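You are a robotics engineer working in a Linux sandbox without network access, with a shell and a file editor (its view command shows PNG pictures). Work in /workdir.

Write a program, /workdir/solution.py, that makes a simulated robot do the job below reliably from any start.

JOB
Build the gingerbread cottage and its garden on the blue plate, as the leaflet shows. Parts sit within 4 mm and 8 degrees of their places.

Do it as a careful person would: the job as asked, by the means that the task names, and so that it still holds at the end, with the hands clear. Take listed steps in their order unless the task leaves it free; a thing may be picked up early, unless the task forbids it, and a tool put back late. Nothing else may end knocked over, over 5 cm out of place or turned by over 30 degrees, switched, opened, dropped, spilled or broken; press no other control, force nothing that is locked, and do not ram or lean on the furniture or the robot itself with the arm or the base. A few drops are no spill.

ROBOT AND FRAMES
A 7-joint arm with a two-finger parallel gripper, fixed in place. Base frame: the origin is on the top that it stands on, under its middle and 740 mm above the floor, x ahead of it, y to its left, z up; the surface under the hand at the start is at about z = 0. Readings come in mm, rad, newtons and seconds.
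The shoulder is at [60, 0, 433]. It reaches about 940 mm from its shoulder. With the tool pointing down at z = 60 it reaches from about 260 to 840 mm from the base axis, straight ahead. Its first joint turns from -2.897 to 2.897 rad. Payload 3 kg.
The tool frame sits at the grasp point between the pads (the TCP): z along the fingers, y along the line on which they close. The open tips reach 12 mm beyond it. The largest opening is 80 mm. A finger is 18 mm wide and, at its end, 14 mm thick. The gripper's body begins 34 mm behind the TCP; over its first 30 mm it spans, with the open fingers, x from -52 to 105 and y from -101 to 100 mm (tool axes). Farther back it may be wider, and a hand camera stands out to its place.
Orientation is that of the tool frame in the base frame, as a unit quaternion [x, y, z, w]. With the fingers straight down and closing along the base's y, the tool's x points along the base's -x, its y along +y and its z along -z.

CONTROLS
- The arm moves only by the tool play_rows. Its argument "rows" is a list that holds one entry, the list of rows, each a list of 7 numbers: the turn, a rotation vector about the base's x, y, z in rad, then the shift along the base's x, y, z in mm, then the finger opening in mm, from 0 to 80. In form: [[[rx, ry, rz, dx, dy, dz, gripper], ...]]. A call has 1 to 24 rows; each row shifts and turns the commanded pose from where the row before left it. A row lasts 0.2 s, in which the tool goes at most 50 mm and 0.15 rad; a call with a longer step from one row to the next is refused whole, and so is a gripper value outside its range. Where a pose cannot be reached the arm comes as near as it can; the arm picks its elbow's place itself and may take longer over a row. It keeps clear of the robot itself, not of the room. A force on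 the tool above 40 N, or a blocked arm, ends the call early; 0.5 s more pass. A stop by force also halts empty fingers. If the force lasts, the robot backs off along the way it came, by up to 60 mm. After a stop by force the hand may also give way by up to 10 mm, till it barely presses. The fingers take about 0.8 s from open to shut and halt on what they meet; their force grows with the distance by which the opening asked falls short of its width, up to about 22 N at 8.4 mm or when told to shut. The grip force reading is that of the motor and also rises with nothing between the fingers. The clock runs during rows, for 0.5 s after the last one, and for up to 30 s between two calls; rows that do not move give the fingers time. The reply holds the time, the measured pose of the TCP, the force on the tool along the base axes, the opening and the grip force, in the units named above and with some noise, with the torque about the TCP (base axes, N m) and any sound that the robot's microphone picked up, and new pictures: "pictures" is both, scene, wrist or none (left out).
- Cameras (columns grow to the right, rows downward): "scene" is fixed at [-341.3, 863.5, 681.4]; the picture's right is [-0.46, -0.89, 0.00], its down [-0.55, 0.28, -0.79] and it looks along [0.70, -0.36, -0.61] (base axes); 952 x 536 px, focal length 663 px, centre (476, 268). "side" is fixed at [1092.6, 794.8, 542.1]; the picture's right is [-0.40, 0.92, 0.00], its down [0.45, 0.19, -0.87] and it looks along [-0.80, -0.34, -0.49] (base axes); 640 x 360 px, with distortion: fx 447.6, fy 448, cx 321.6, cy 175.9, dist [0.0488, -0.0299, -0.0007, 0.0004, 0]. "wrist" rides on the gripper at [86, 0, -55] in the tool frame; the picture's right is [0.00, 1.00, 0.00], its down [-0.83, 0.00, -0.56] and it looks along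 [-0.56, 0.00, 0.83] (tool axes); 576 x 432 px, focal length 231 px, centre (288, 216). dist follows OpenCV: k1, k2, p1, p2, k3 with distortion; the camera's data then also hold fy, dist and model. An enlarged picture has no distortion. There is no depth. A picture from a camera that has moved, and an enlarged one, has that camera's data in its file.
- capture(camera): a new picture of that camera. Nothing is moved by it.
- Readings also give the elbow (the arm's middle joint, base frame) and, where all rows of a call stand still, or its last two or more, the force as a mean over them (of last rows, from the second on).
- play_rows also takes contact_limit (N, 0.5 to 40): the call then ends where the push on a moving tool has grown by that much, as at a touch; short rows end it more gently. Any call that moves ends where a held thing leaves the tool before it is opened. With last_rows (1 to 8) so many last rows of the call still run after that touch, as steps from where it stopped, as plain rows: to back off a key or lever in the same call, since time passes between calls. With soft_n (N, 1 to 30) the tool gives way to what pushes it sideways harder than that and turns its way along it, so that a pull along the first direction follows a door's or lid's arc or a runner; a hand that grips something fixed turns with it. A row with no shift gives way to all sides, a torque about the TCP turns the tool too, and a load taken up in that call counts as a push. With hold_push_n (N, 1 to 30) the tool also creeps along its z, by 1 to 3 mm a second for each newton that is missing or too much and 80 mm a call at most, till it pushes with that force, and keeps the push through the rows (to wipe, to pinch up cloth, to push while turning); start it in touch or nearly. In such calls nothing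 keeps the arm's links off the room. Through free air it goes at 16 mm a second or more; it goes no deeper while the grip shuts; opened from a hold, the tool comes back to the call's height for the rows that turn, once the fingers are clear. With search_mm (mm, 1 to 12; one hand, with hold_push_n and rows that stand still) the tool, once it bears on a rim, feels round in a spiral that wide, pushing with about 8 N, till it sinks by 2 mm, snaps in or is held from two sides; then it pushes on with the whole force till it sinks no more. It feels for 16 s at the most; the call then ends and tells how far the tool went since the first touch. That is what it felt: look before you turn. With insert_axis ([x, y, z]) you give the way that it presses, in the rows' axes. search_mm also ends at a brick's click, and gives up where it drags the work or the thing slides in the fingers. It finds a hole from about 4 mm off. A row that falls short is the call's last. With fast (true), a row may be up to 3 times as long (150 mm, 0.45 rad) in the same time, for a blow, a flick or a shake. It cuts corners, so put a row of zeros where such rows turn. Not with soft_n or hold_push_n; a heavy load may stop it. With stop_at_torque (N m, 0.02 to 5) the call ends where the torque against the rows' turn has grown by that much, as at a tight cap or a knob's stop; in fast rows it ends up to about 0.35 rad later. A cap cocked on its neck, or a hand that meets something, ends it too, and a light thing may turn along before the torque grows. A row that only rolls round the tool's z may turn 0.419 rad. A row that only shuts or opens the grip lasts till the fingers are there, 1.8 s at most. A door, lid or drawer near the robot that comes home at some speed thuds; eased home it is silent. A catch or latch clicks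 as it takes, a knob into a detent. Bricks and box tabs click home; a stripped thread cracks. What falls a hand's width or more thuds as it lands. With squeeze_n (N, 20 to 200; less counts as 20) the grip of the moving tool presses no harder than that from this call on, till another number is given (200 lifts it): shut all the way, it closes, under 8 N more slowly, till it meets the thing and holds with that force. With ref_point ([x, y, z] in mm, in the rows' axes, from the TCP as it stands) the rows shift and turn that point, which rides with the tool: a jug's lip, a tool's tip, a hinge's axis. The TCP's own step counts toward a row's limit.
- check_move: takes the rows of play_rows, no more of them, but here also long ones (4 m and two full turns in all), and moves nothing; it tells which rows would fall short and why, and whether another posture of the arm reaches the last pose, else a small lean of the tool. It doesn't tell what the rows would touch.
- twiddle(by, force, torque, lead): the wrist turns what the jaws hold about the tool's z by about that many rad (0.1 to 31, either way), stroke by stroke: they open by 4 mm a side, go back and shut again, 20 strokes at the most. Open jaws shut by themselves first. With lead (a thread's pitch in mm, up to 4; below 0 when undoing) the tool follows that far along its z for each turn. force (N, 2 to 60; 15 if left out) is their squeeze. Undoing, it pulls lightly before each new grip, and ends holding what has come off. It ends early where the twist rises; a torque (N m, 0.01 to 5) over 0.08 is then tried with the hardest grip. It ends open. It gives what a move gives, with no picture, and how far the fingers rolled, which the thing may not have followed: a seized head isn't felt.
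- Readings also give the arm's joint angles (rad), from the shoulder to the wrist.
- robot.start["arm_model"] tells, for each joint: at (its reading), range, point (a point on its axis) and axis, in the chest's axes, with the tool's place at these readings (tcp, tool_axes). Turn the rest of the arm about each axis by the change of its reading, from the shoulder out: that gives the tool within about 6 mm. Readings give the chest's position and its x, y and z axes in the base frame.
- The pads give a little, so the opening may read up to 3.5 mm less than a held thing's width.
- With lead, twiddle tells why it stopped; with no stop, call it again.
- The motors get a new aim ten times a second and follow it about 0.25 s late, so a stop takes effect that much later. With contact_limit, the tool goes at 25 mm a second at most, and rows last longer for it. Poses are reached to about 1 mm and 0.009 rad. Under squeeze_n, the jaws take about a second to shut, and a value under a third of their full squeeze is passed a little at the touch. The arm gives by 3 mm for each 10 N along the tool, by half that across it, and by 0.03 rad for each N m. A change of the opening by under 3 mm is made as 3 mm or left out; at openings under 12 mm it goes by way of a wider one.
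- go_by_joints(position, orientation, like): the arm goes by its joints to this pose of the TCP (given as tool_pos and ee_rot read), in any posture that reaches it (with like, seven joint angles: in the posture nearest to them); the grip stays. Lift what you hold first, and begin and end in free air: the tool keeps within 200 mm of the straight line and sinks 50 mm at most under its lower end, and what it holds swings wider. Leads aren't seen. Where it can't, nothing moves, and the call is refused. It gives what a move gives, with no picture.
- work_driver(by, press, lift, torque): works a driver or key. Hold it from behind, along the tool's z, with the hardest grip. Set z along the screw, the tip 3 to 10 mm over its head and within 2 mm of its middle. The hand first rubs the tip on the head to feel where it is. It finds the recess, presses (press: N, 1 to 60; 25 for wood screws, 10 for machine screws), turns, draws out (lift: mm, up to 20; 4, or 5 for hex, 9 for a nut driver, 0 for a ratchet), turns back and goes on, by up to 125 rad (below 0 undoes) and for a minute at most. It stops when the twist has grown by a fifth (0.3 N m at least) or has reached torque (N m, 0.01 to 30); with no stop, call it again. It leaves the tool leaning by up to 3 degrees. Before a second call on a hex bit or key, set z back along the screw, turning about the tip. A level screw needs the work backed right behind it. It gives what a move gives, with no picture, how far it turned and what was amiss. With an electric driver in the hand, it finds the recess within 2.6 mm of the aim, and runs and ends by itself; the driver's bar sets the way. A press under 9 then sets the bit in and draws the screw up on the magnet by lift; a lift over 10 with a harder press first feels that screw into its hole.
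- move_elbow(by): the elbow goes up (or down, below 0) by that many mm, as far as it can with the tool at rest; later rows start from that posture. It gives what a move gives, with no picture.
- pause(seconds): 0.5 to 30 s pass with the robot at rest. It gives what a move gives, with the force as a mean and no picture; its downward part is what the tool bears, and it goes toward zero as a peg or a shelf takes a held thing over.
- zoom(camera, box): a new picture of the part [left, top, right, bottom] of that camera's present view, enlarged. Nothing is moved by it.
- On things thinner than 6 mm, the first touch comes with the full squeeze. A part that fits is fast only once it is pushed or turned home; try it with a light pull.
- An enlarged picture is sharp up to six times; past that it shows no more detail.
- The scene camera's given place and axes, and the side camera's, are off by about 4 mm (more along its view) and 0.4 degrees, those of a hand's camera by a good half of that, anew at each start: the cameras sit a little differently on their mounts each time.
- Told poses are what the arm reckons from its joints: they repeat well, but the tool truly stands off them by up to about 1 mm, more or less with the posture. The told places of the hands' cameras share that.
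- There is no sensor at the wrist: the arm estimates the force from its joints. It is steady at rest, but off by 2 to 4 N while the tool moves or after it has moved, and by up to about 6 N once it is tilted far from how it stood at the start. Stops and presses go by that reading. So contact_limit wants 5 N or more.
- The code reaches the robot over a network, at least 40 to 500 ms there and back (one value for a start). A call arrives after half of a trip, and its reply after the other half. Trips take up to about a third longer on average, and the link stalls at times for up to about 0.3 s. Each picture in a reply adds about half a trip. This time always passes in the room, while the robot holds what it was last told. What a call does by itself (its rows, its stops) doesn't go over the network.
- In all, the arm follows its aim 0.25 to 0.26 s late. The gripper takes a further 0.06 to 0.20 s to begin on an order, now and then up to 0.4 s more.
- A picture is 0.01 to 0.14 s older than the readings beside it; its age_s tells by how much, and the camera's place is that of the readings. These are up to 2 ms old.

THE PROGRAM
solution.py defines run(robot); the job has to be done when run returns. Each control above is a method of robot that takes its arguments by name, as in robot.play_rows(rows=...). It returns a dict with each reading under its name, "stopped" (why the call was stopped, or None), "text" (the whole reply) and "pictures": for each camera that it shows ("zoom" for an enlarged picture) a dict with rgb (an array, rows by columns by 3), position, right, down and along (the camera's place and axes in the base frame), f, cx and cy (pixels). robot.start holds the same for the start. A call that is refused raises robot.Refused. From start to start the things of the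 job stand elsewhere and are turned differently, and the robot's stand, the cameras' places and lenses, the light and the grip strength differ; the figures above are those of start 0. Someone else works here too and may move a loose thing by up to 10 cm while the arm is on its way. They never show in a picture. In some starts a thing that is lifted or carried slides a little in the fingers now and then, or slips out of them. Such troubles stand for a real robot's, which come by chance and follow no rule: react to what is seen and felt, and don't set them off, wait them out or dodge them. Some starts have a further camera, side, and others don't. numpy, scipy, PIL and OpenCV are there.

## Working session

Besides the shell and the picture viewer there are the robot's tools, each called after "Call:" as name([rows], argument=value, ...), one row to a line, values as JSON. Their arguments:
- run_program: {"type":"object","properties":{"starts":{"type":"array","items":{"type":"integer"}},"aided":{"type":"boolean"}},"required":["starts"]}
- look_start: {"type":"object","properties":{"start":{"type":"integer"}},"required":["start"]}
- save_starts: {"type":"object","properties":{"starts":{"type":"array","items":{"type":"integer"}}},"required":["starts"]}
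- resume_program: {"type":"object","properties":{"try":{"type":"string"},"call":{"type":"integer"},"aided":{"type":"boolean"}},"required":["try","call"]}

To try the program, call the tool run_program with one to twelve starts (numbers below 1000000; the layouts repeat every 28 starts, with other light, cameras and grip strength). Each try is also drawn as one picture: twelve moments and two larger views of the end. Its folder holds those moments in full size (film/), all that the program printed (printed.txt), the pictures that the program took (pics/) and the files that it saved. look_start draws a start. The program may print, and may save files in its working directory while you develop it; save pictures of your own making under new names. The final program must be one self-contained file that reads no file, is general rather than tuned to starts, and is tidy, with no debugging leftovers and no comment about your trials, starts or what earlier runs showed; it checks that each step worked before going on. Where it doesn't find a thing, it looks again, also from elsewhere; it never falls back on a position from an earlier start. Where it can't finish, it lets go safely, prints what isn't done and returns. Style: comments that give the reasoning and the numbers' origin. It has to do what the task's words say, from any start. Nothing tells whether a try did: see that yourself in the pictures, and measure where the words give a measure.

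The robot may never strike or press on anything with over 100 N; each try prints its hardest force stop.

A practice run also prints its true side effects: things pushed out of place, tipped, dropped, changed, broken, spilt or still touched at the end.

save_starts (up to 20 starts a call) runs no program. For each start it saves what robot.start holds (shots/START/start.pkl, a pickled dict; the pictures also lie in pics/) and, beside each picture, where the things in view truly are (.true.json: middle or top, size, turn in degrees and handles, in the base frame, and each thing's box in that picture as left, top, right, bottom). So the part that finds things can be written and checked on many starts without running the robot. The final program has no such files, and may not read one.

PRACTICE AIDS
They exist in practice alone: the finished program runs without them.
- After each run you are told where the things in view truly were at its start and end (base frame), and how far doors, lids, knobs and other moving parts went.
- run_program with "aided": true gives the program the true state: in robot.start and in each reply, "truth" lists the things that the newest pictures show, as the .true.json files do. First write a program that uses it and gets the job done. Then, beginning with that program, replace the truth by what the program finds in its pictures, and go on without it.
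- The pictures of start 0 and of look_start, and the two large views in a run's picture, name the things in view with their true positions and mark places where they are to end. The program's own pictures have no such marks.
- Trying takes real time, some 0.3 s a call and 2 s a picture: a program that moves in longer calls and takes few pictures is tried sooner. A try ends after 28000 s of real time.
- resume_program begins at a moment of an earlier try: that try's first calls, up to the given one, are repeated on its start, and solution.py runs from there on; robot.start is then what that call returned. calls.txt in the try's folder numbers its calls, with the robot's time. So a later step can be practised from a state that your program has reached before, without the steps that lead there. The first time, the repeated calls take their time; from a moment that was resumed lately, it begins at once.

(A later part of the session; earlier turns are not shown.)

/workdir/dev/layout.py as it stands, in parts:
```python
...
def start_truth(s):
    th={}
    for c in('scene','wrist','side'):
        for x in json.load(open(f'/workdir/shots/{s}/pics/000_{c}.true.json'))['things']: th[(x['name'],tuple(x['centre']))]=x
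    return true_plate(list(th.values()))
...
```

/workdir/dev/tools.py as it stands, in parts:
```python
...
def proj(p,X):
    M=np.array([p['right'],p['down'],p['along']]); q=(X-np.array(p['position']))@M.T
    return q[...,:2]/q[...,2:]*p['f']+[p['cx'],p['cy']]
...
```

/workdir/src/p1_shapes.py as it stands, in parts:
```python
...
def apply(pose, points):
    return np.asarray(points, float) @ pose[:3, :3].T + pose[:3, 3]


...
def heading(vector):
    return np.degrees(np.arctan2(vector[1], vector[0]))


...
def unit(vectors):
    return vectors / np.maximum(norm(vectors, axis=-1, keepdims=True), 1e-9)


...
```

```bash
cd /workdir; cat src/p1_shapes.py
```

```text
"""Build the gingerbread cottage and its garden on the blue plate.

The kit's parts are known as solid models. They are found by colour, measured by fitting the
models' edges to pictures, and carried in the leaflet's order. Each part is measured again
before the grasp, in the fingers, and in its place. Units are mm, degrees, N and s.
"""
import itertools

import cv2
import numpy as np
from numpy.linalg import inv, norm
from scipy.spatial import ConvexHull
from scipy.spatial.transform import Rotation


# ---------------------------------------------------------------------------------------------
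# Poses are 4 x 4 matrices.

def frame(rotation=np.eye(3), place=(0, 0, 0)):
    pose = np.eye(4)
    pose[:3, :3], pose[:3, 3] = rotation, place
    return pose


def shift(x, y, z):
    return frame(place=(x, y, z))


def turn(axis, degrees):
    return frame(Rotation.from_euler(axis, degrees, degrees=True).as_matrix())


def apply(pose, points):
    return np.asarray(points, float) @ pose[:3, :3].T + pose[:3, 3]


def twist(pose):
    """A pose as six numbers: the shift, then the rotation vector in degrees."""
    return np.r_[pose[:3, 3], Rotation.from_matrix(pose[:3, :3]).as_rotvec(degrees=True)]


def untwist(six):
    return frame(Rotation.from_rotvec(six[3:], degrees=True).as_matrix(), six[:3])


def heading(vector):
    return np.degrees(np.arctan2(vector[1], vector[0]))


def wrap(degrees):
    return (degrees + 180) % 360 - 180


def unit(vectors):
    return vectors / np.maximum(norm(vectors, axis=-1, keepdims=True), 1e-9)


# ---------------------------------------------------------------------------------------------
# Shapes are unions of convex solids, each given by its colour and its corner points.

def box(x, y, z):
    return np.array(list(itertools.product(x, y, z)), float)


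def slab(outline, y=(-4, 4)):
    """A prism over an outline in x and z. All the biscuits are 8 thick."""
    return np.array([(x, side, z) for x, z in outline for side in y], float)


def lathe(profile, x=0, y=0, sides=20):
    """A round solid about an upright axis, from (radius, height) pairs."""
    angles = np.arange(sides) * 2 * np.pi / sides
    return np.array([(x + r * np.cos(a), y + r * np.sin(a), z)
                     for r, z in profile for a in angles])


def both_sides(outline):
    return [outline, [(-x, z) for x, z in outline]]


class Shape:
    """Holds a model's bounding planes, points along its edges and points on its skin."""

    def __init__(self, solids, spacing=2.0):
        self.colours = [colour for colour, _ in solids]
        self.solids = [points for _, points in solids]
        self.corners = np.vstack(self.solids)
        self.middle = (self.corners.min(0) + self.corners.max(0)) / 2
        self.radius = norm(self.corners - self.middle, axis=1).max()
        hulls = [ConvexHull(points) for points in self.solids]
        faces = [np.unique(hull.equations.round(4), axis=0) for hull in hulls]
        self.planes = np.vstack(faces)
        self.starts = np.cumsum([0] + [len(f) for f in faces[:-1]])
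        edges = self._outside(np.vstack([self._edges(k, hull, spacing)
                                         for k, hull in enumerate(hulls)]))
        self.edge, self.tangent = edges[:, 1:4], edges[:, 4:7]
        self.face_a, self.face_b = edges[:, 7:10], edges[:, 10:13]
        self.edge_colour = np.array(self.colours)[edges[:, 0].astype(int)]
        skin = self._outside(np.vstack([self._skin(k, hull, spacing)
                                        for k, hull in enumerate(hulls)]))
        self.skin, self.normal = skin[:, 1:4], skin[:, 4:7]
        self.skin_colour = np.array(self.colours)[skin[:, 0].astype(int)]

    @staticmethod
    def _edges(index, hull, spacing):
        rows = []
        normals = hull.equations[:, :3]
        for i, corner in itertools.product(range(len(normals)), range(3)):
            j = hull.neighbors[i, corner]
            if j > i and normals[i] @ normals[j] < 0.9999:
                a, b = hull.points[np.delete(hull.simplices[i], corner)]
                count = max(1, int(norm(b - a) / spacing))
                rows += [[index, *(a + (b - a) * (k + 0.5) / count), *unit(b - a),
                          *normals[i], *normals[j]] for k in range(count)]
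        return np.array(rows)

    @staticmethod
    def _skin(index, hull, spacing):
        random = np.random.default_rng(index)
        triangles = hull.points[hull.simplices]
        sides = triangles[:, 1:] - triangles[:, :1]
        area = norm(np.cross(sides[:, 0], sides[:, 1]), axis=1) / 2
        count = int(area.sum() / (2 * spacing ** 2)) + 1
        chosen = random.choice(len(area), count, p=area / area.sum())
        points = (random.dirichlet((1, 1, 1), count)[:, :, None] * triangles[chosen]).sum(1)
        return np.c_[np.full(count, index), points, hull.equations[chosen, :3]]

    def _outside(self, rows):
        """Drops the points that lie on a seam or inside another solid of this shape."""
        depth = self.distances(rows[:, 1:4])
        depth[np.arange(len(rows)), rows[:, 0].astype(int)] = 1
        return rows[depth.min(1) > 0.05]

    def distances(self, points):
        """From each point to each solid: negative inside, and never too large outside."""
        heights = points @ self.planes[:, :3].T + self.planes[:, 3]
        return np.maximum.reduceat(heights, self.starts, axis=1)

    def hides(self, points, eye, margin=-0.1):
        """Which points are behind this shape, grown by margin, as seen from eye."""
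        hidden = np.zeros(len(points), bool)
        rays = unit(eye - points)
        near = norm(np.cross(self.middle - points, rays), axis=1) < self.radius + margin + 1
        if near.any():
            planes = self.planes.astype(np.float32)
            heights = points[near].astype(np.float32) @ planes[:, :3].T + (planes[:, 3] - margin)
            slopes = rays[near].astype(np.float32) @ planes[:, :3].T + 1e-9
            crossing = -heights / slopes
            enter = np.maximum.reduceat(np.where(slopes < 0, crossing, 0), self.starts, axis=1)
            leave = np.minimum.reduceat(np.where(slopes > 0, crossing, 1e9), self.starts, axis=1)
            before_eye = enter < norm(eye - points[near], axis=1)[:, None]
            hidden[near] = ((leave > enter + 0.2) & (leave > 0.8) & before_eye).any(1)
        return hidden


# ---------------------------------------------------------------------------------------------
# The kit, as measured in enlarged pictures. A part's origin is the middle of its foot. The
# plate's origin is the middle of its top, with x to the right and y to the back in the leaflet.

PLATE_THICKNESS = 8
GABLE_Y = (59, -27)                   # back and front slot
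WALL_X, HOUSE_Y = 44, 16
DOOR_AT, CHIMNEY_AT, PEG_AT = (0, -41), (30, 92), (98, -40)
TREES_AT = ((100, 50), (-100, 40))
POSTS_AT = ((-75, -93), (-30, -93), (30, -93), (75, -93))
EAVE = (60.5, 65)                     # x and z of the corner between a gable's slope and its stop
ROOF_LEAN = 50                        # of a laid roof panel, from upright
NOTCH_Z, RIDGE_HEIGHT, RIDGE_PEG_PITCH, STEM_HEIGHT = 96, 20, 36, 22


def plate_solids():
    solids = [("blue", box((-133.8, 133.8), (-112.1, 112.1), (-PLATE_THICKNESS, 0))),
              ("wood", lathe([(3, 0), (3, 30.5), (2, 32)], *PEG_AT, 12))]

    def rails(at, across, half_gap, half_length):
        """Two rails, 12 high, with a lead-in on the sides that face each other."""
        profile = [(0, 0), (4.8, 0), (4.8, 12), (2, 12), (0, 9)]
        for outline in both_sides([(half_gap + x, z) for x, z in profile]):
            points = slab(outline, (-half_length, half_length))
            solids.append(("white", (points if across == "x" else points[:, [1, 0, 2]]) + (*at, 0)))

    for y in GABLE_Y:
        rails((0, y), "y", 4.8, 31.8)
        rails((0, y), "x", 52.8, 9.5)
    for x in (-WALL_X, WALL_X):
        rails((x, HOUSE_Y), "x", 4.8, 28)
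    for at, half_x, half_y in [(DOOR_AT, 15.8, 4.8), (CHIMNEY_AT, 10.8, 10.8),
                               (TREES_AT[0], 11.8, 4.8), (TREES_AT[1], 11.8, 4.8)]:
        rails(at, "y", half_y, half_x)
        rails(at, "x", half_x, half_y + 4.8)
    solids += [("white", lathe([(11.2, 0), (11.2, 12)], *at)) for at in POSTS_AT]
    solids += [("orange", lathe([(8.1, 0), (8.1, 0.3)], 0, y)) for y in (-63, -82, -101)]
    return solids


def window(x, z, half):
    return "window", box((x - half, x + half), (-5, 5), (z - half, z + half))


def gable_solids():
    outlines = [[(-52, 0), (52, 0), (52, 47), (-52, 47)],
                [(-52, 47), (52, 47), (52, 72.2), (23.7, 96), (-23.7, 96), (-52, 72.2)]]
    for outline in ([(7, 96), (23.7, 96), (9.4, 108), (8.4, 108), (7, 105)],
                    [(52, 47), (66.2, 60.9), EAVE, (52, 72.2)],
                    [EAVE, (66.2, 60.9), (72, 66.6), (66.1, 71.6)]):
        outlines += both_sides(outline)
    return ([("ginger", slab(outline)) for outline in outlines]
            + [window(0, 71.5, 10), window(-29, 33.5, 8), window(29, 33.5, 8)])


def tree_solids():
    tiers = [(11, 0, 11, 18), (24, 18, 10, 41), (18, 41, 6.5, 61), (12, 61, 0.6, 80)]
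    return [("green", slab([(-a, low), (a, low), (b, high), (-b, high)]))
            for a, low, b, high in tiers]


def door_solids():
    arch = [(15 * np.cos(a), 36 + 15 * np.sin(a)) for a in np.linspace(0, np.pi, 11)]
    return [("red", slab([(-15, 0), (15, 0)] + arch))]


def ridge_solids():
    return ([("pink", box((-50.3, 50.3), (-6, 6), (0, RIDGE_HEIGHT)))]
            + [("white", box((50.3 * s, 57.8 * s), (-9, 9), (0, RIDGE_HEIGHT))) for s in (-1, 1)]
            + [("wood", lathe([(2.4, RIDGE_HEIGHT), (2.4, 28), (1.5, 29)], k * RIDGE_PEG_PITCH, 0, 8))
               for k in (-1, 0, 1)])


def post_solids():
    bands = [0, 2, 6, 11.5, 15.5, 21, 25, 30.5, 34.5, 40]
    return [(("white", "red")[k % 2], lathe([(6, low), (6, high)], sides=16))
            for k, (low, high) in enumerate(zip(bands, bands[1:]))]


PLATE = Shape(plate_solids(), 3.0)
SHAPES = {
    "gable": Shape(gable_solids()),
    "wall": Shape([("ginger", box((-38.3, 38.3), (-4, 4), (0, 66))),
                   window(-17, 37, 10), window(17, 37, 10)]),
    "roof panel": Shape([("brown", box((-60, 60), (-4, 4), (0, 58)))]),
    "ridge": Shape(ridge_solids(), 1.5),
    "gumdrop": Shape([("orange", lathe([(9, 0), (9, 9), (8, 15), (4, 18)]))], 1.0),
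    "chimney": Shape([("fudge", box((-10, 10), (-10, 10), (0, 120))),
                      ("white", box((-12, 12), (-12, 12), (120, 126)))]),
    "door": Shape(door_solids(), 1.5),
    "tree": Shape(tree_solids(), 1.5),
    "post": Shape(post_solids(), 1.0),
    "stem": Shape([("cream", lathe([(10, 0), (10, STEM_HEIGHT)]))], 1.0),
    "cap": Shape([("red", lathe([(18, 0), (18, 10), (14.5, 17), (6.5, 21)], sides=24))], 1.5),
}

# The hand in the tool frame, measured in side views. A finger is given with its pad's face
# at y = 0. The pads have a V-groove along z and one along x, which cross 3 beyond the TCP.
PAD_OUTLINE = [(-9, -6), (9, -6), (9, 8), (5, 12), (-5, 12), (-9, 8)]
FINGER = Shape([("black", slab(PAD_OUTLINE, (0, 9.5))), ("white", slab(PAD_OUTLINE, (9.5, 14.3))),
                ("white", np.vstack([box((-9, 9), (8, 15.5), [-6]), box((-9, 9), (17, 26), [-22])])),
                ("white", box((-10.5, 10.5), (12, 26), (-37, -22)))], 1.0)
HAND = Shape([("white", box((-20, 20), (-102, 102), (-115, -35))),            # body
              ("black", box((-53, -30), (-17, 17), (-82, -37))),              # box behind it
              ("black", slab([(79, -66), (97, -43), (108, -62), (91, -86)], (-14, 14))),  # camera
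              ("black", slab([(28, -85), (28, -101), (86, -80), (80, -66)], (-6, 6))),    # its arm
              ("white", lathe([(48, -260), (48, -100)], sides=12))], 5.0)     # wrist
```

```bash
cd /workdir; cat src/p2_fit.py src/p3_arm.py
```

```text
# ---------------------------------------------------------------------------------------------
# Measuring: uncertain poses are adjusted till the models' edges lie on the pictures' edges.

class Pose:
    """An uncertain pose: a guess and its spread along and about its own axes (0 = fixed)."""

    def __init__(self, guess, spread=(0,) * 6):
        self.value, self.guess = guess.copy(), guess.copy()
        self.spread = np.array(spread, float)


def product(chain):
    pose = np.eye(4)
    for link in chain:
        pose = pose @ link.value
    return pose


class Body:
    """A shape at the end of a chain of poses that begins at the robot's base."""

    def __init__(self, shape, *chain):
        self.shape, self.chain = shape, list(chain)

    @property
    def pose(self):
        return product(self.chain)

    def hides(self, points, eye, margin=-0.1):
        back = inv(self.pose)
        return self.shape.hides(apply(back, points), apply(back, eye), margin)


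class View:
    """A picture, its camera's chain of poses, and the hand as it stood at that moment."""

    def __init__(self, picture, camera, tool, opening):
        self.rgb = cv2.GaussianBlur(picture["rgb"].astype(np.float32), (0, 0), 0.8)
        self.f, self.centre = picture["f"], np.array([picture["cx"], picture["cy"]])
        self.size = np.array(self.rgb.shape[1::-1])
        self.camera, self.tool = camera, tool
        self.fingers = [Body(FINGER, tool, Pose(turn("z", a) @ shift(0, opening / 2, 0)))
                        for a in (0, 180)]
        self.hand = self.fingers + [Body(HAND, tool)] * (tool not in camera)

    @property
    def eye(self):
        return product(self.camera)[:3, 3]

    def project(self, points):
        local = apply(inv(product(self.camera)), points)
        depth = np.maximum(local[..., 2], 1)
        return local[..., :2] / depth[..., None] * self.f + self.centre, depth

    def shows(self, points, blockers):
        """Which points are in the picture and behind neither the hand nor a blocker."""
        pixels, depth = self.project(points)
        shown = (depth > 20) & (pixels > 4).all(1) & (pixels < self.size - 4).all(1)
        for body, margin in [(b, -0.1) for b in blockers] + [(b, 0.0) for b in self.hand]:
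            shown[shown] = ~body.hides(points[shown], self.eye, margin)
        return shown

    def sample(self, pixels, image=None):
        """The image at an array of pixel places with two leading axes."""
        pixels = (pixels - 0.5).astype(np.float32)
        return cv2.remap(self.rgb if image is None else image, pixels[..., 0], pixels[..., 1],
                         cv2.INTER_LINEAR, borderMode=cv2.BORDER_REPLICATE)


class Outline:
    """The edges of one body that one view shows, with the picture's contrast across them."""

    STEP = 0.5  # px between the contrast's samples

    def __init__(self, view, body, blockers):
        shape, pose = body.shape, body.pose
        to_eye = unit(apply(inv(pose), view.eye) - shape.edge)
        a, b = (shape.face_a * to_eye).sum(1), (shape.face_b * to_eye).sum(1)
        rim = a * b < 0
        # Faces that meet at under 45 degrees show no line, and faces seen edge-on a double one.
        crease = ((shape.face_a * shape.face_b).sum(1) < 0.7) & (np.minimum(a, b) > 0.15)
        chosen = np.flatnonzero(rim | crease)
        chosen = chosen[view.shows(apply(pose, shape.edge[chosen]), {body, *blockers})]
        self.view, self.body, self.chosen = view, body, chosen
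        self.trust = np.where(rim[chosen], 1.0, 0.4)

    def look(self, reach):
        """Samples the contrast up to reach mm to either side of where the edges now fall."""
        view, pose = self.view, self.body.pose
        self.points = apply(pose, self.body.shape.edge[self.chosen])
        pixels, depth = view.project(self.points)
        ahead = self.points + 0.1 * self.body.shape.tangent[self.chosen] @ pose[:3, :3].T
        along = unit(view.project(ahead)[0] - pixels)
        across = along[:, ::-1] * (-1, 1)
        self.scale = view.f / np.median(depth)
        self.reach = max(reach * self.scale, 2.0)
        count = int(self.reach / self.STEP) + 2
        offsets = np.arange(-count - 2, count + 3) * self.STEP
        line = pixels[:, None] + offsets[:, None] * across[:, None]
        strip = sum(view.sample(line + k * along[:, None]) for k in (-2, 0, 2)) / 3
        # Dividing by the brightness's root lets edges in the shade count like lit ones.
        self.contrast = (norm(strip[:, 4:] - strip[:, :-4], axis=2)
                         / np.sqrt(strip[:, 2:-2].max(2) / 128 + 0.15))
        self.offsets = offsets[2:-2]
        sideways = (across * (pixels - view.centre)).sum(1) / view.f
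        self.gradient = (np.c_[across, -sideways] * (view.f / depth)[:, None]
                         @ product(view.camera)[:3, :3].T)

    def slopes(self, link):
        """How many px each edge point moves across its edge for each of the link's six axes."""
        total = np.zeros((len(self.points), 6))
        for chain, sign in ((self.body.chain, 1), (self.view.camera, -1)):
            if link in chain:
                pose = product(chain[:chain.index(link) + 1])
                gradient = self.gradient @ pose[:3, :3]
                lever = np.cross(apply(inv(pose), self.points), gradient) * np.pi / 180
                total += sign * np.c_[gradient, lever]
        return total

    def peaks(self):
        """The offset in px of the likeliest edge near each point, and its contrast."""
        left, middle, right = self.contrast[:, :-2], self.contrast[:, 1:-1], self.contrast[:, 2:]
        offsets = self.offsets[1:-1]
        merit = (np.minimum(middle, 50) * (middle >= left) * (middle > right)
                 * np.exp(-(offsets / self.reach) ** 2))
        best = (np.arange(len(merit)), merit.argmax(1))
        bend = np.minimum(left[best] - 2 * middle[best] + right[best], -1e-6)
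        fine = np.clip((left[best] - right[best]) / (2 * bend), -1, 1) * self.STEP
        return offsets[best[1]] + fine, middle[best] * (merit[best] > 0)


def outlines(sights, blockers):
    found = [Outline(view, body, blockers) for view, body in sights]
    return [outline for outline in found if len(outline.chosen) >= 5]


def hunt(sights, link, reach, blockers=()):
    """Moves one link to where most edges match, out of many trials within twice its spread."""
    lines = outlines(sights, blockers)
    if not lines:
        return
    random = np.random.default_rng(0)
    for line in lines:
        line.look(reach)
    slopes = [line.slopes(link) for line in lines]
    seeds = np.zeros((1, 6))
    for size in (2.0, 0.5, 0.15):
        trials = np.vstack([seeds, seeds[random.integers(len(seeds), size=2500)]
                            + random.uniform(-size, size, (2500, 6)) * link.spread])
        score = np.zeros(len(trials))
        for line, slope in zip(lines, slopes):
            some = slice(None, None, len(slope) // 250 + 1)
            merit = (line.contrast / (line.contrast + 20))[some].astype(np.float32)
            blur = max(1.0, size * reach * line.scale / line.STEP / 30)
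            merit = cv2.GaussianBlur(merit, (2 * int(3 * blur) + 1, 1), blur)
            merit = (merit - merit.mean(1, keepdims=True)) * line.trust[some, None]
            column = np.rint((trials @ slope[some].T - line.offsets[0]) / line.STEP).astype(int)
            column = np.clip(column, 0, len(line.offsets) - 1)
            score += merit[np.arange(len(merit)), column].sum(1) * some.step
        seeds = trials[np.argsort(-score)[:12]]
    link.value = link.value @ untwist(seeds[0])


def adjust(sights, links, reaches=(2.5, 2, 1.5, 1.2, 1, 1), blockers=()):
    """Least squares over the links, with edges sought within each reach (mm) in turn.

    Sights are (view, body) pairs. Returns the share of the edges that were found in place,
    and leaves each link's remaining uncertainty in its attribute doubt.
    """
    spread = np.concatenate([link.spread for link in links])
    free = spread > 0
    lines, stiffness = [], np.diag(spread[free] ** -2)
    for number, reach in enumerate(reaches):
        if number % 3 == 0:
            lines = outlines(sights, blockers)
        drift = np.concatenate([twist(inv(link.guess) @ link.value) for link in links])
        stiffness = np.diag(spread[free] ** -2)
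        pull = -stiffness @ drift[free]
        for line in lines:
            line.look(reach)
            offset, contrast = line.peaks()
            # An edge is good to 0.3 mm and 0.5 px; its errors run alike over some four points.
            weight = (line.trust * np.clip((contrast - 6) / 20, 0, 1)
                      / (1 + (offset / (0.4 * line.reach)) ** 2) ** 2
                      / (4 * (0.25 + (0.3 * line.scale) ** 2)))
            slopes = np.hstack([line.slopes(link) for link in links])[:, free]
            stiffness += slopes.T @ (slopes * weight[:, None])
            pull += slopes.T @ (weight * offset)
        step = np.zeros(len(spread))
        step[free] = np.linalg.solve(stiffness, pull)
        for link, six in zip(links, step.reshape(-1, 6)):
            link.value = link.value @ untwist(six)
    doubt = np.zeros(len(spread))
    doubt[free] = np.sqrt(np.diag(inv(stiffness)))
    for link, six in zip(links, doubt.reshape(-1, 6)):
        link.doubt = six
    return support(lines)


def support(lines):
    """The share of the edge points that have a clear edge within 0.7 mm or 1.2 px."""
    found = total = 0.0
    for line in lines:
        line.look(1.5)
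        offset, contrast = line.peaks()
        found += line.trust[(np.abs(offset) < max(0.7 * line.scale, 1.2)) & (contrast > 9)].sum()
        total += line.trust.sum()
    return found / total if total > 10 else 0.0


# ---------------------------------------------------------------------------------------------
# The arm and its cameras.

DOWN = frame(np.diag([-1.0, 1.0, -1.0]))  # fingers down, closing along the base's y
# The wrist camera in the tool frame as built; how it sits today is calibrated at the start.
MOUNT = frame(turn("y", -34.19)[:3, :3] @ turn("z", 90)[:3, :3], (85.7, 0, -55.4))
# The last joint lets the hand's yaw run from -119 to 209 degrees past the bearing of the tool
# from the base; the elbow's swing takes up to about 20 of that at each end.
YAW_RANGE = (-98, 188)


def lean_and_yaw(pose):
    """Splits the tool's orientation into a lean off the vertical and a yaw past its bearing."""
    axis = np.cross((0, 0, -1), pose[:3, 2])
    lean = unit(axis) * np.arccos(np.clip(-pose[2, 2], -1, 1))
    upright = Rotation.from_rotvec(-lean).apply(pose[:3, 1])
    return lean, wrap(heading(upright) - 90 - heading(pose[:3, 3]) - 45) + 45


def between(start, end, count):
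    """Poses along a straight line, turning the way that the last joint allows."""
    (lean_a, yaw_a), (lean_b, yaw_b) = lean_and_yaw(start), lean_and_yaw(end)
    yaw_a += heading(start[:3, 3])
    yaw_b += heading(start[:3, 3]) + wrap(heading(end[:3, 3]) - heading(start[:3, 3]))
    if norm(twist(inv(start) @ end)[3:]) < 45:
        yaw_b = yaw_a + wrap(yaw_b - yaw_a)
    poses = []
    for part in np.linspace(0, 1, count + 1)[1:]:
        lean = frame(Rotation.from_rotvec(lean_a + (lean_b - lean_a) * part).as_matrix())
        pose = lean @ turn("z", yaw_a + (yaw_b - yaw_a) * part) @ DOWN
        pose[:3, 3] = start[:3, 3] + (end[:3, 3] - start[:3, 3]) * part
        poses.append(pose)
    return poses


def row(start, end, opening):
    spin = Rotation.from_matrix(end[:3, :3] @ start[:3, :3].T).as_rotvec()
    return [float(v) for v in (*spin, *(end[:3, 3] - start[:3, 3]), opening)]


def camera_pose(picture):
    axes = np.array([picture["right"], picture["down"], picture["along"]]).T
    return frame(Rotation.from_matrix(axes).as_matrix(), picture["position"])


class Arm:
    def __init__(self, robot):
        self.robot, self.reply = robot, robot.start
        self.opening = 80.0
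        self.lenses = robot.start["pictures"]
        # Spreads are the task's figures for how far the cameras sit off their told places.
        self.mount = Pose(MOUNT, (2, 2, 3, 0.3, 0.3, 0.3))
        self.scene = Pose(camera_pose(self.lenses["scene"]), (4, 4, 8, 0.4, 0.4, 0.4))
        # The wrist camera's told place has a constant offset in the base frame.
        told = camera_pose(self.lenses["wrist"]) @ inv(MOUNT)
        self.told_offset = told[:3, 3] - self.pose[:3, 3]

    @property
    def pose(self):
        return frame(Rotation.from_quat(self.reply["ee_rot"]).as_matrix(), self.reply["tool_pos"])

    @property
    def width(self):
        return self.reply["width"]

    @property
    def force(self):
        return np.array(self.reply["wrist_force"])

    def rows(self, waypoints, speed):
        """Rows through the waypoints at up to speed mm a row, easing in and out of long legs."""
        rows, start = [], self.pose
        for end in waypoints:
            fine = [start] + between(start, end, 12)
            angle = sum(norm(row(a, b, 0)[:3]) for a, b in zip(fine, fine[1:]))
            count = int(max(norm(end[:3, 3] - start[:3, 3]) / speed, angle / 0.13)) + 1
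            poses = between(start, end, count)
            if count > 1:
                poses = (between(start, poses[0], 3)[:1] + poses[:-1]
                         + between(poses[-2], end, 3)[1:])
            rows += [row(a, b, self.opening) for a, b in zip([start] + poses, poses)]
            start = end
        return rows

    def play(self, rows, **options):
        self.reply = self.robot.play_rows(rows=[rows], **options)
        return self.reply["stopped"]

    def move(self, *waypoints, speed=45, **options):
        """Returns why the move was stopped, or None."""
        for number, end in enumerate(waypoints):
            rows = self.rows(waypoints[number:], speed)
            if len(rows) <= 24:
                return self.play(rows, **options)
            rows = self.rows([end], speed)
            for first in range(0, len(rows), 24):
                if self.play(rows[first:first + 24], **options):
                    return self.reply["stopped"]
        return None

    def look(self, camera, points=None, margin=8):
        """A view that is enlarged on the points as far as they allow, or the whole picture."""
        lens, tool = self.lenses[camera], Pose(self.pose)
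        chain = [tool, self.mount] if camera == "wrist" else [self.scene]
        size = np.array(lens["rgb"].shape[1::-1])
        if points is None:
            picture = self.robot.capture(camera=camera)["pictures"][camera]
        else:
            pixels, depth = View(lens, chain, tool, self.width).project(points)
            pad = margin * lens["f"] / np.median(depth)
            low, high = np.clip([pixels.min(0) - pad, pixels.max(0) + pad], 0, size)
            half = size / 2 * np.clip(((high - low) / size).max(), 1 / 6, 1)
            middle = np.clip((low + high) / 2, half, size - half)
            corners = [int(v) for v in np.rint(np.r_[middle - half, middle + half])]
            picture = self.robot.zoom(camera=camera, box=corners)["pictures"]["zoom"]
        if camera == "wrist":
            # The camera's data are finer and fresher than the last reading of the tool's pose.
            tool = Pose(shift(*-self.told_offset) @ camera_pose(picture) @ inv(MOUNT))
            chain = [tool, self.mount]
        return View(picture, chain, tool, self.width)


def viewpoint(target, yaw, height, slant=0.3, lean=0):
    """The tool pose that has the camera this high over target, set back by slant times that."""
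    pose = turn("z", yaw) @ DOWN @ turn("y", lean)
    camera = target + height * (np.array([0, 0, 1]) + slant * apply(turn("z", yaw), (-1, 0, 0)))
    pose[:3, 3] = camera - pose[:3, :3] @ MOUNT[:3, 3]
    return pose
```

```bash
cd /workdir; for f in dev/logs.py dev/layout.py dev/tools.py dev/cal.py dev/prog3.py; do echo "#### $f"; cat $f; done; ls runs/008_start0 runs/008_start0/pics | head -60
```

```text
#### dev/logs.py
import sys,pickle,glob,os
src=''.join(open(f).read() for f in sorted(glob.glob('/workdir/src/p[1-9]*.py')))
exec(src,globals())
from layout import true_plate,kit_poses,KIT
def mkview(l,mount,scene,spread=(0,)*6):
    tool=Pose(l['tool'],spread)
    v=View(dict(rgb=l['rgb'],f=l['f'],cx=l['c'][0],cy=l['c'][1]),[tool,mount] if l['cam']=='wrist' else [scene],tool,l['width']); v.rgb=l['rgb'].astype(np.float32); v.tag=l['tag']
    return v
def draw(v,bodies,blockers=(),k=1):
    im=cv2.resize(v.rgb[...,::-1].clip(0,255).astype(np.uint8),None,fx=k,fy=k,interpolation=cv2.INTER_LINEAR)
    for b in bodies:
        o=Outline(v,b,blockers)
        if len(o.chosen):
            for p in v.project(apply(b.pose,b.shape.edge[o.chosen]))[0]*k: im[int(p[1]),int(p[0])]=(0,255,0)
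    return im
np.set_printoptions(suppress=True,linewidth=200,precision=2)
#### dev/layout.py
import sys; sys.path.insert(0,'/workdir/src')
from p1_shapes import *
import json,pickle
KIT=[('gable',-235,45,13),('gable',-235,95,13),('wall',-235,-5,13),('wall',-235,-55,13),('roof panel',235,45,13),('roof panel',235,95,13),('ridge',0,-160,8),
 ('gumdrop',170,-135,8),('gumdrop',225,-135,8),('gumdrop',280,-135,8),('chimney',360,85,8),('door',235,-55,13),('tree',201,-5,13),('tree',269,-5,13),
 ('post',-340,-135,8),('post',-290,-135,8),('post',-240,-135,8),('post',-190,-135,8),('stem',360,-25,8),('cap',-360,-25,8)]
def true_plate(things):
    by=lambda n:[np.array(t['centre'][:2]) for t in things if n in t['name']]
    src=[];dst=[]
    for n,k in[('plate',[(0,0)]),('gable',[(-235,70)]),('wall',[(-235,-30)]),('panel',[(235,70)]),('ridge',[(0,-160)]),('gumdrop',[(225,-135)]),('chimney',[(360,85)]),('door',[(235,-55)]),('tree',[(235,-5)]),('post',[(-340,-135)])]:
        src+=k; dst.append(np.mean(by(n),0))
    src=np.array(src,float);dst=np.array(dst); a=(src-src.mean(0))@[1,1j]; b=(dst-dst.mean(0))@[1,1j]
    yaw=np.degrees(np.angle((b*a.conj()).sum())); T=turn('z',yaw); T[:2,3]=dst.mean(0)-T[:2,:2]@src.mean(0); T[2,3]=16
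    return T
def start_truth(s):
    th={}
    for c in('scene','wrist','side'):
        for x in json.load(open(f'/workdir/shots/{s}/pics/000_{c}.true.json'))['things']: th[(x['name'],tuple(x['centre']))]=x
    return true_plate(list(th.values()))
def kit_poses(P): return [(k,P@shift(x,y,z-16)) for k,x,y,z in KIT]
#### dev/tools.py
import numpy as np, cv2, pickle, json
from scipy.spatial.transform import Rotation as Rot
def Rz(a): return Rot.from_euler('z',a,degrees=True).as_matrix()
def proj(p,X):
    M=np.array([p['right'],p['down'],p['along']]); q=(X-np.array(p['position']))@M.T
    return q[...,:2]/q[...,2:]*p['f']+[p['cx'],p['cy']]
def rect(p,o,ex,ey,ur,vr,s=4,grid=10):
    u=np.arange(ur[0],ur[1],1/s); v=np.arange(vr[1],vr[0],-1/s)
    U,V=np.meshgrid(u,v); X=np.array(o)+U[...,None]*np.array(ex)+V[...,None]*np.array(ey)
    uv=proj(p,X).astype(np.float32)-0.5
    im=cv2.remap(p['rgb'][...,::-1].copy(),uv[...,0],uv[...,1],cv2.INTER_CUBIC)
    if grid:
        ov=im.copy()
        for a in range(int(np.ceil(ur[0]/grid))*grid,int(ur[1]),grid):
            x=int(round((a-ur[0])*s)); cv2.line(ov,(x,0),(x,im.shape[0]),(0,255,255),1)
            if a%(2*grid)==0: cv2.putText(im,str(a),(x+1,10),0,0.35,(255,255,255)); cv2.putText(ov,str(a),(x+1,10),0,0.35,(255,255,255))
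        for a in range(int(np.ceil(vr[0]/grid))*grid,int(vr[1]),grid):
            y=int(round((vr[1]-a)*s)); cv2.line(ov,(0,y),(im.shape[1],y),(0,255,255),1)
            if a%(2*grid)==0: cv2.putText(im,str(a),(1,y-1),0,0.35,(255,255,255)); cv2.putText(ov,str(a),(1,y-1),0,0.35,(255,255,255))
        im=cv2.addWeighted(im,0.7,ov,0.3,0)
    return im
def loadpic(path):
    p=json.load(open(path+'.json')); p['rgb']=cv2.imread(path+'.png')[...,::-1].copy()
    for k in('position','right','down','along'): p[k]=np.array(p[k])
    return p
#### dev/cal.py
from logs import *
import time
out={};ims=[]
for s in [0,1,3,6,8,9,10,12,20,22,25,26]:
    D=pickle.load(open(f'../runs/008_start{s}/log.pkl','rb')); P=true_plate(D['truth']); t0=time.time()
    mount=Pose(MOUNT,(2,2,3,.3,.3,.3)); scene=Pose(D['scene'],(4,4,8,.4,.4,.4))
    V=[mkview(l,mount,scene,(.4,.4,.4,.02,.02,.02)) for l in D['log']]
    plate=Body(PLATE,Pose(P,(3,3,3,.1,.1,1)))
    cal=[v for v in V if v.tag=='cal']; fing=[v for v in V if v.tag=='fing']
    S=[(v,plate) for v in cal]; links=[plate.chain[0],mount]+[v.tool for v in cal]
    adjust(S,links,(5,5,4,3,2,2)); q=adjust(S,links); m1=twist(mount.value@inv(MOUNT)); p1=(mount.value-MOUNT)[:3,3]
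    e1=twist(inv(P)@plate.pose); sh=np.array([v.tool.value[:3,3]-v.tool.guess[:3,3] for v in cal])
    m2=Pose(mount.value,(2,2,3,0,0,0))
    F=[]
    for v in fing:
        v.camera=[v.tool,m2]; F+=[(v,b) for b in v.fingers]
    hunt(F,m2,5); q2=adjust(F,[m2],(1.5,1,1,.7,.7,.5))
    hunt([(V[2],plate)],scene,20); q3=adjust([(V[2],plate)],[scene],(5,4,3,2,2,1.5,1,1))
    print(s,'%.2f %.2f %.2f'%(q,q2,q3),'plate',e1[[0,1,2,5]],'mount',p1,m1[3:],'fing-mount',(m2.value-mount.value)[:3,3],'shift',sh.std(0),'%.0fs'%(time.time()-t0))
    out[s]=dict(mount=mount.value,mount2=m2.value,scene=scene.value,plate=plate.pose)
    if s in(0,20): ims.append(np.hstack([draw(v,v.fingers) for v in fing]))
pickle.dump(out,open('cal8.pkl','wb')); cv2.imwrite('a.png',np.vstack(ims))
#### dev/prog3.py

import pickle,time
def run(robot):
    t0=time.time()
    arm=Arm(robot); log=[]
    pl=[t for t in robot.start['truth'] if t['name']=='cottage plate'][0]
    P=shift(*pl['centre'][:2],16)@turn('z',pl['yaw']); az=heading(P[:3,3])
    def go(*w):
        s=arm.move(*w); print(s,twist(inv(w[-1])@arm.pose).round(2),arm.reply['joint angles'],round(lean_and_yaw(arm.pose)[1]))
    def shot(tag,cam,pts,m=8):
        v=arm.look(cam,pts,m); log.append(dict(tag=tag,cam=cam,rgb=v.rgb.round().astype(np.uint8),f=v.f,c=v.centre,tool=v.tool.value,pose=arm.pose,width=arm.width,q=arm.reply['joint angles']))
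    up=arm.pose; up[2,3]=380
    first=viewpoint(P[:3,3],az+20,400,0.3)
    go(up,first)
    C=apply(P,PLATE.corners)
    shot('high','wrist',None); shot('scene','scene',None); shot('scplate','scene',C)
    for yaw,h,sl,lean in[(-60,230,0.5,0),(-60,200,-0.1,25),(30,200,0.1,0),(120,230,0.5,0),(120,230,0.9,-20),(170,230,0.2,0)]:
        go(viewpoint(P[:3,3],az+yaw,h,sl,lean))
        shot('cal','wrist',C,0)
    for g in(80,30):
        arm.opening=g; arm.play([[0]*6+[g]]*3)
        if g==80:
            for s in(-1,1): shot('fing','wrist',apply(arm.pose,box((-9,9),(s*40,s*55),(-8,12))),6)
        else: shot('fing','wrist',apply(arm.pose,box((-9,9),(-30,30),(-8,12))),6)
    arm.opening=80
    yp=heading(P[:3,0])
    for x,yaw in[(-280,yp-90),(-280,yp-180),(0,yp-180),(280,yp-180),(280,yp-90)]:
        t=apply(P,(x,-20,0)); go(viewpoint(t,yaw,330,0.3))
        shot('survey','wrist',apply(P,box((x-160,x+160),(-180,130),(0,))),0)
    for x in(-280,280): shot('scsurvey','scene',apply(P,box((x-160,x+160),(-180,130),(0,100))),0)
    pickle.dump(dict(log=log,scene=arm.scene.value,truth=robot.start['truth'],off=arm.told_offset),open('log.pkl','wb'))
    print('real',time.time()-t0)
runs/008_start0:
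calls.txt
film
film.png
log.pkl
pics
printed.txt
solution.py

runs/008_start0/pics:
000_scene.json
000_scene.png
000_side.json
000_side.png
000_wrist.json
000_wrist.png
002_wrist.json
002_wrist.png
003_scene.json
003_scene.png
004_zoom.json
004_zoom.png
006_zoom.json
006_zoom.png
009_zoom.json
009_zoom.png
011_zoom.json
011_zoom.png
014_zoom.json
014_zoom.png
016_zoom.json
016_zoom.png
018_zoom.json
018_zoom.png
021_zoom.json
021_zoom.png
022_zoom.json
022_zoom.png
024_zoom.json
024_zoom.png
027_zoom.json
027_zoom.png
029_zoom.json
029_zoom.png
032_zoom.json
032_zoom.png
034_zoom.json
034_zoom.png
037_zoom.json
037_zoom.png
038_zoom.json
038_zoom.png
039_zoom.json
039_zoom.png
```

View /workdir/start0/pics/000_scene.png

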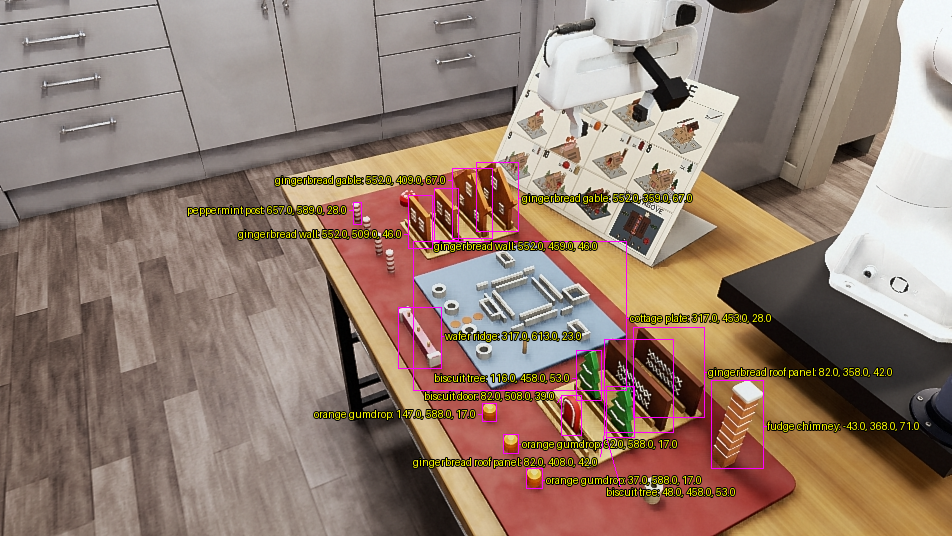

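```bash
cd /workdir/dev; cat > t.py <<'E'
from logs import *
from layout import start_truth
S=pickle.load(open('../shots/0/start.pkl','rb'))
print([k for k in S]); 
for j in S['arm_model']['joints'] if 'joints' in S['arm_model'] else []: print(j)
print({k:v for k,v in S['arm_model'].items() if k!='joints'})
for s in range(28):
    P=start_truth(s); S=pickle.load(open(f'../shots/{s}/start.pkl','rb'))
    print(s,P[:2,3].round(),round(heading(P[:3,0])),'robot in plate',apply(inv(P),(60,0,0))[:2].round(),'scene',apply(inv(P),S['pictures']['scene']['position']).round(),'tool',apply(inv(P),S['tool_pos']).round(), np.round(S['chest position']) if s in(0,1,25) else '')
E
python3 t.py; tail -5 ../runs/008_start25/calls.txt; head -12 ../runs/008_start25/printed.txt
```

```text
['stopped', 'text', 'clock', 'tool_pos', 'ee_rot', 'wrist_force', 'ft_torque', 'width', 'grasp_force', 'joint angles', 'elbow', 'chest position', 'chest axes', 'pictures', 'arm_model']
{'at': [1.07024, -0.25883, 0.02548, 2.62794, 0.01222, 0.77231, 1.08839], 'range': [[-2.86234, 2.86234], [-1.72788, 1.72788], [-2.86234, 2.86234], [0.10472, 3.03687], [-2.86234, 2.86234], [-0.57596, 3.12414], [-3.64774, 2.07694]], 'point': [[60.0, 0.0, 0.0], [60.0, 0.0, 0.0], [21.2, -70.9, 305.5], [57.6, 0.0, 326.6], [208.7, 290.1, 109.1], [208.7, 290.1, 109.1], [249.5, 368.1, 2.2]], 'axis': [[0.0, 0.0, 1.0], [-0.8773, 0.4799, 0.0], [-0.1228, -0.2245, 0.9667], [-0.8889, 0.4581, -0.0065], [0.3238, 0.6182, -0.7163], [-0.8849, 0.4658, 0.0019], [-0.0017, 0.001, -1.0]], 'slides': [False, False, False, False, False, False, False], 'tcp': [249.3, 368.2, -97.8], 'tool_axes': [[-1.0, 0.002, 0.0017], [0.002, 1.0, 0.001], [-0.0017, 0.001, -1.0]]}
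0 [317. 453.] -180 robot in plate [258. 453.] scene [ 658. -411.  665.] tool [ 68.  85. 319.] [  0.   0. 433.]
1 [277. 450.] -179 robot in plate [225. 445.] scene [-494. -237.  894.] tool [-129.  195.  251.] [ -0.   0. 433.]
2 [281. 465.] -180 robot in plate [222. 464.] scene [ 796. -157.  631.] tool [-195.  170.  258.] 
3 [349. 449.] 180 robot in plate [286. 450.] scene [ 422. -388.  861.] tool [318.  26. 307.] 
4 [315. 458.] 179 robot in plate [246. 463.] scene [ 532. -390.  800.] tool [-27.  33. 324.] 
5 [274. 464.] 180 robot in plate [212. 465.] scene [ 377. -554.  866.] tool [-210.  325.  314.] 
6 [422. 347.] -179 robot in plate [365. 343.] scene [ 602. -503.  667.] tool [-50. 246. 296.] 
7 [286. 452.] 179 robot in plate [215. 457.] scene [-495. -392.  828.] tool [-216.  326.  269.] 
8 [256. 452.] -179 robot in plate [201. 450.] scene [ 750. -326.  670.] tool [300.  49. 272.] 
9 [295. 454.] -180 robot in plate [236. 454.] scene [-986. -554.  863.] tool [316. -23. 322.] 
10 [300. 457.] -179 robot in plate [247. 453.] scene [ 628. -487.  750.] tool [269.  22. 252.] 
11 [332. 445.] 179 robot in plate [267. 448.] scene [ 653. -428.  604.] tool [ 72.  36. 246.] 
12 [277. 455.] -180 robot in plate [219. 453.] scene [ 625. -417.  713.] tool [301. -17. 296.] 
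13 [303. 449.] -180 robot in plate [245. 449.] scene [ 636. -321.  757.] tool [-176.  382.  335.] 
14 [318. 456.] -180 robot in plate [261. 454.] scene [-585. -455.  757.] tool [362.  71. 271.] 
15 [270. 449.] 179 robot in plate [201. 453.] scene [ 791. -590. 1076.] tool [-216.  160.  302.] 
16 [306. 456.] -180 robot in plate [248. 455.] scene [-1023.  -355.   909.] tool [161.  -1. 327.] 
17 [315. 457.] -180 robot in plate [259. 455.] scene [-671. -634. 1025.] tool [146.   1. 248.] 
18 [300. 465.] 180 robot in plate [240. 465.] scene [ 662. -477.  644.] tool [-199.  212.  280.] 
19 [283. 458.] -179 robot in plate [230. 455.] scene [ 483. -712.  679.] tool [-94. 149. 233.] 
20 [329. 448.] -179 robot in plate [278. 443.] scene [ 738. -808.  838.] tool [119.  98. 264.] 
21 [323. 460.] 179 robot in plate [257. 464.] scene [-522. -783.  980.] tool [239.  34. 287.] 
22 [370. 396.] 179 robot in plate [304. 400.] scene [ 360. -446.  878.] tool [347. -40. 306.] 
23 [336. 455.] 179 robot in plate [270. 459.] scene [ 502. -536.  830.] tool [-36. 103. 258.] 
24 [288. 452.] 179 robot in plate [223. 454.] scene [ 584. -297.  829.] tool [-116.  178.  238.] 
25 [574.  78.] 135 robot in plate [307. 420.] scene [ 676. -260.  732.] tool [-132.  176.  230.] [ -0.   0. 433.]
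26 [259. 457.] 179 robot in plate [193. 460.] scene [ 693. -532.  637.] tool [207.  74. 244.] 
27 [330. 456.] 180 robot in plate [268. 457.] scene [ 297. -500.  908.] tool [  2.  82. 269.] 
29 46.2 s zoom
30 50.2 s play_rows
31 50.5 s zoom
32 51.0 s zoom
33 51.6 s zoom
None [ 0.31  0.35 -0.2   0.2   0.17  0.08] [-0.199, -0.093, 0.326, 2.367, 0.033, 0.866, -0.379] 21
None [-1.02 -0.11  0.3   0.   -0.26 -0.16] [-0.058, 0.33, 0.237, 2.37, -0.18, 0.456, 1.239] -62
None [-0.09  0.39 -0.74 -0.29 -0.04  0.23] [-0.394, 0.707, 0.361, 1.925, 0.12, 0.845, 0.742] -54
None [ 0.03 -0.12  1.3   0.29  0.22 -0.07] [-0.274, 0.602, 0.461, 2.079, -0.497, 0.571, -0.117] 27
None [ 0.31 -0.35 -0.3  -0.26 -0.   -0.31] [-0.745, 0.559, 0.81, 2.227, -0.709, 0.635, -1.648] 123
None [ 0.35  0.44 -0.18  0.25 -0.24  0.25] [-0.927, 0.77, 0.935, 1.902, -0.394, 1.019, -2.044] 128
None [-0.34 -0.32 -0.2  -0.34  0.24 -0.08] [-0.939, 0.55, 1.016, 2.398, -0.883, 0.621, -2.321] 169
None [-0.3   0.48  1.5  -0.06 -0.15 -0.18] [-0.546, 0.77, 0.527, 1.4, -0.405, 1.08, -0.74] 54
None [ 0.62 -0.13  0.    0.02 -0.26  0.28] [-0.333, 0.7, 0.262, 1.431, -0.197, 1.035, 0.761] -38
None [-0.85 -0.06  0.4   0.19  0.17  0.18] [-0.236, 0.162, 0.426, 2.278, -0.099, 0.724, 1.051] -55
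None [ 0.01  0.51 -0.6   0.15  0.06 -0.33] [0.063, -0.113, 0.7, 2.58, 0.124, 0.656, 1.44] -83
None [-0.09 -0.69 -0.7  -0.19  0.17  0.08] [0.209, -0.14, 0.518, 2.62, 0.12, 0.651, -0.155] 9
```

```bash
cd /workdir/dev; cat > t.py <<'E'
from logs import *
from layout import start_truth
from tools import proj
ims=[]
for s in [0,6,22,25,9,15]:
    P=start_truth(s); S=pickle.load(open(f'../shots/{s}/start.pkl','rb')); p=S['pictures']['scene']
    for k in('position','right','down','along'): p[k]=np.array(p[k])
    if s==0:
        def ray(u,v): return unit(p['along']+p['right']*(u-p['cx'])/p['f']+p['down']*(v-p['cy'])/p['f'])
        for u,v in[(653,266),(718,232)]:
            r=ray(u,v); X=p['position']-r*p['position'][2]/r[2]; print(apply(inv(P),X))
            if u==653: x0=apply(inv(P),X)[0]
        r=inv(P)[:3,:3]@ray(737,96); o=apply(inv(P),p['position']); print(o+r*(x0-o[0])/r[0])
    im=p['rgb'][...,::-1].copy()
    L=np.array([(-170,200,-16),(170,200,-16),(170,320,250),(-170,320,250)])
    cv2.polylines(im,[proj(p,apply(P,L)).round().astype(np.int32)],True,(0,255,0),1)
    ims.append(cv2.resize(im,None,fx=.75,fy=.75,interpolation=cv2.INTER_AREA))
cv2.imwrite('a.jpg',np.vstack([np.hstack(ims[i:i+2]) for i in(0,2,4)]))
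E
python3 t.py
```

```text
[  8.95 258.07 -16.  ]
[-16.88 426.89 -16.  ]
[  8.95 356.14 266.01]
```

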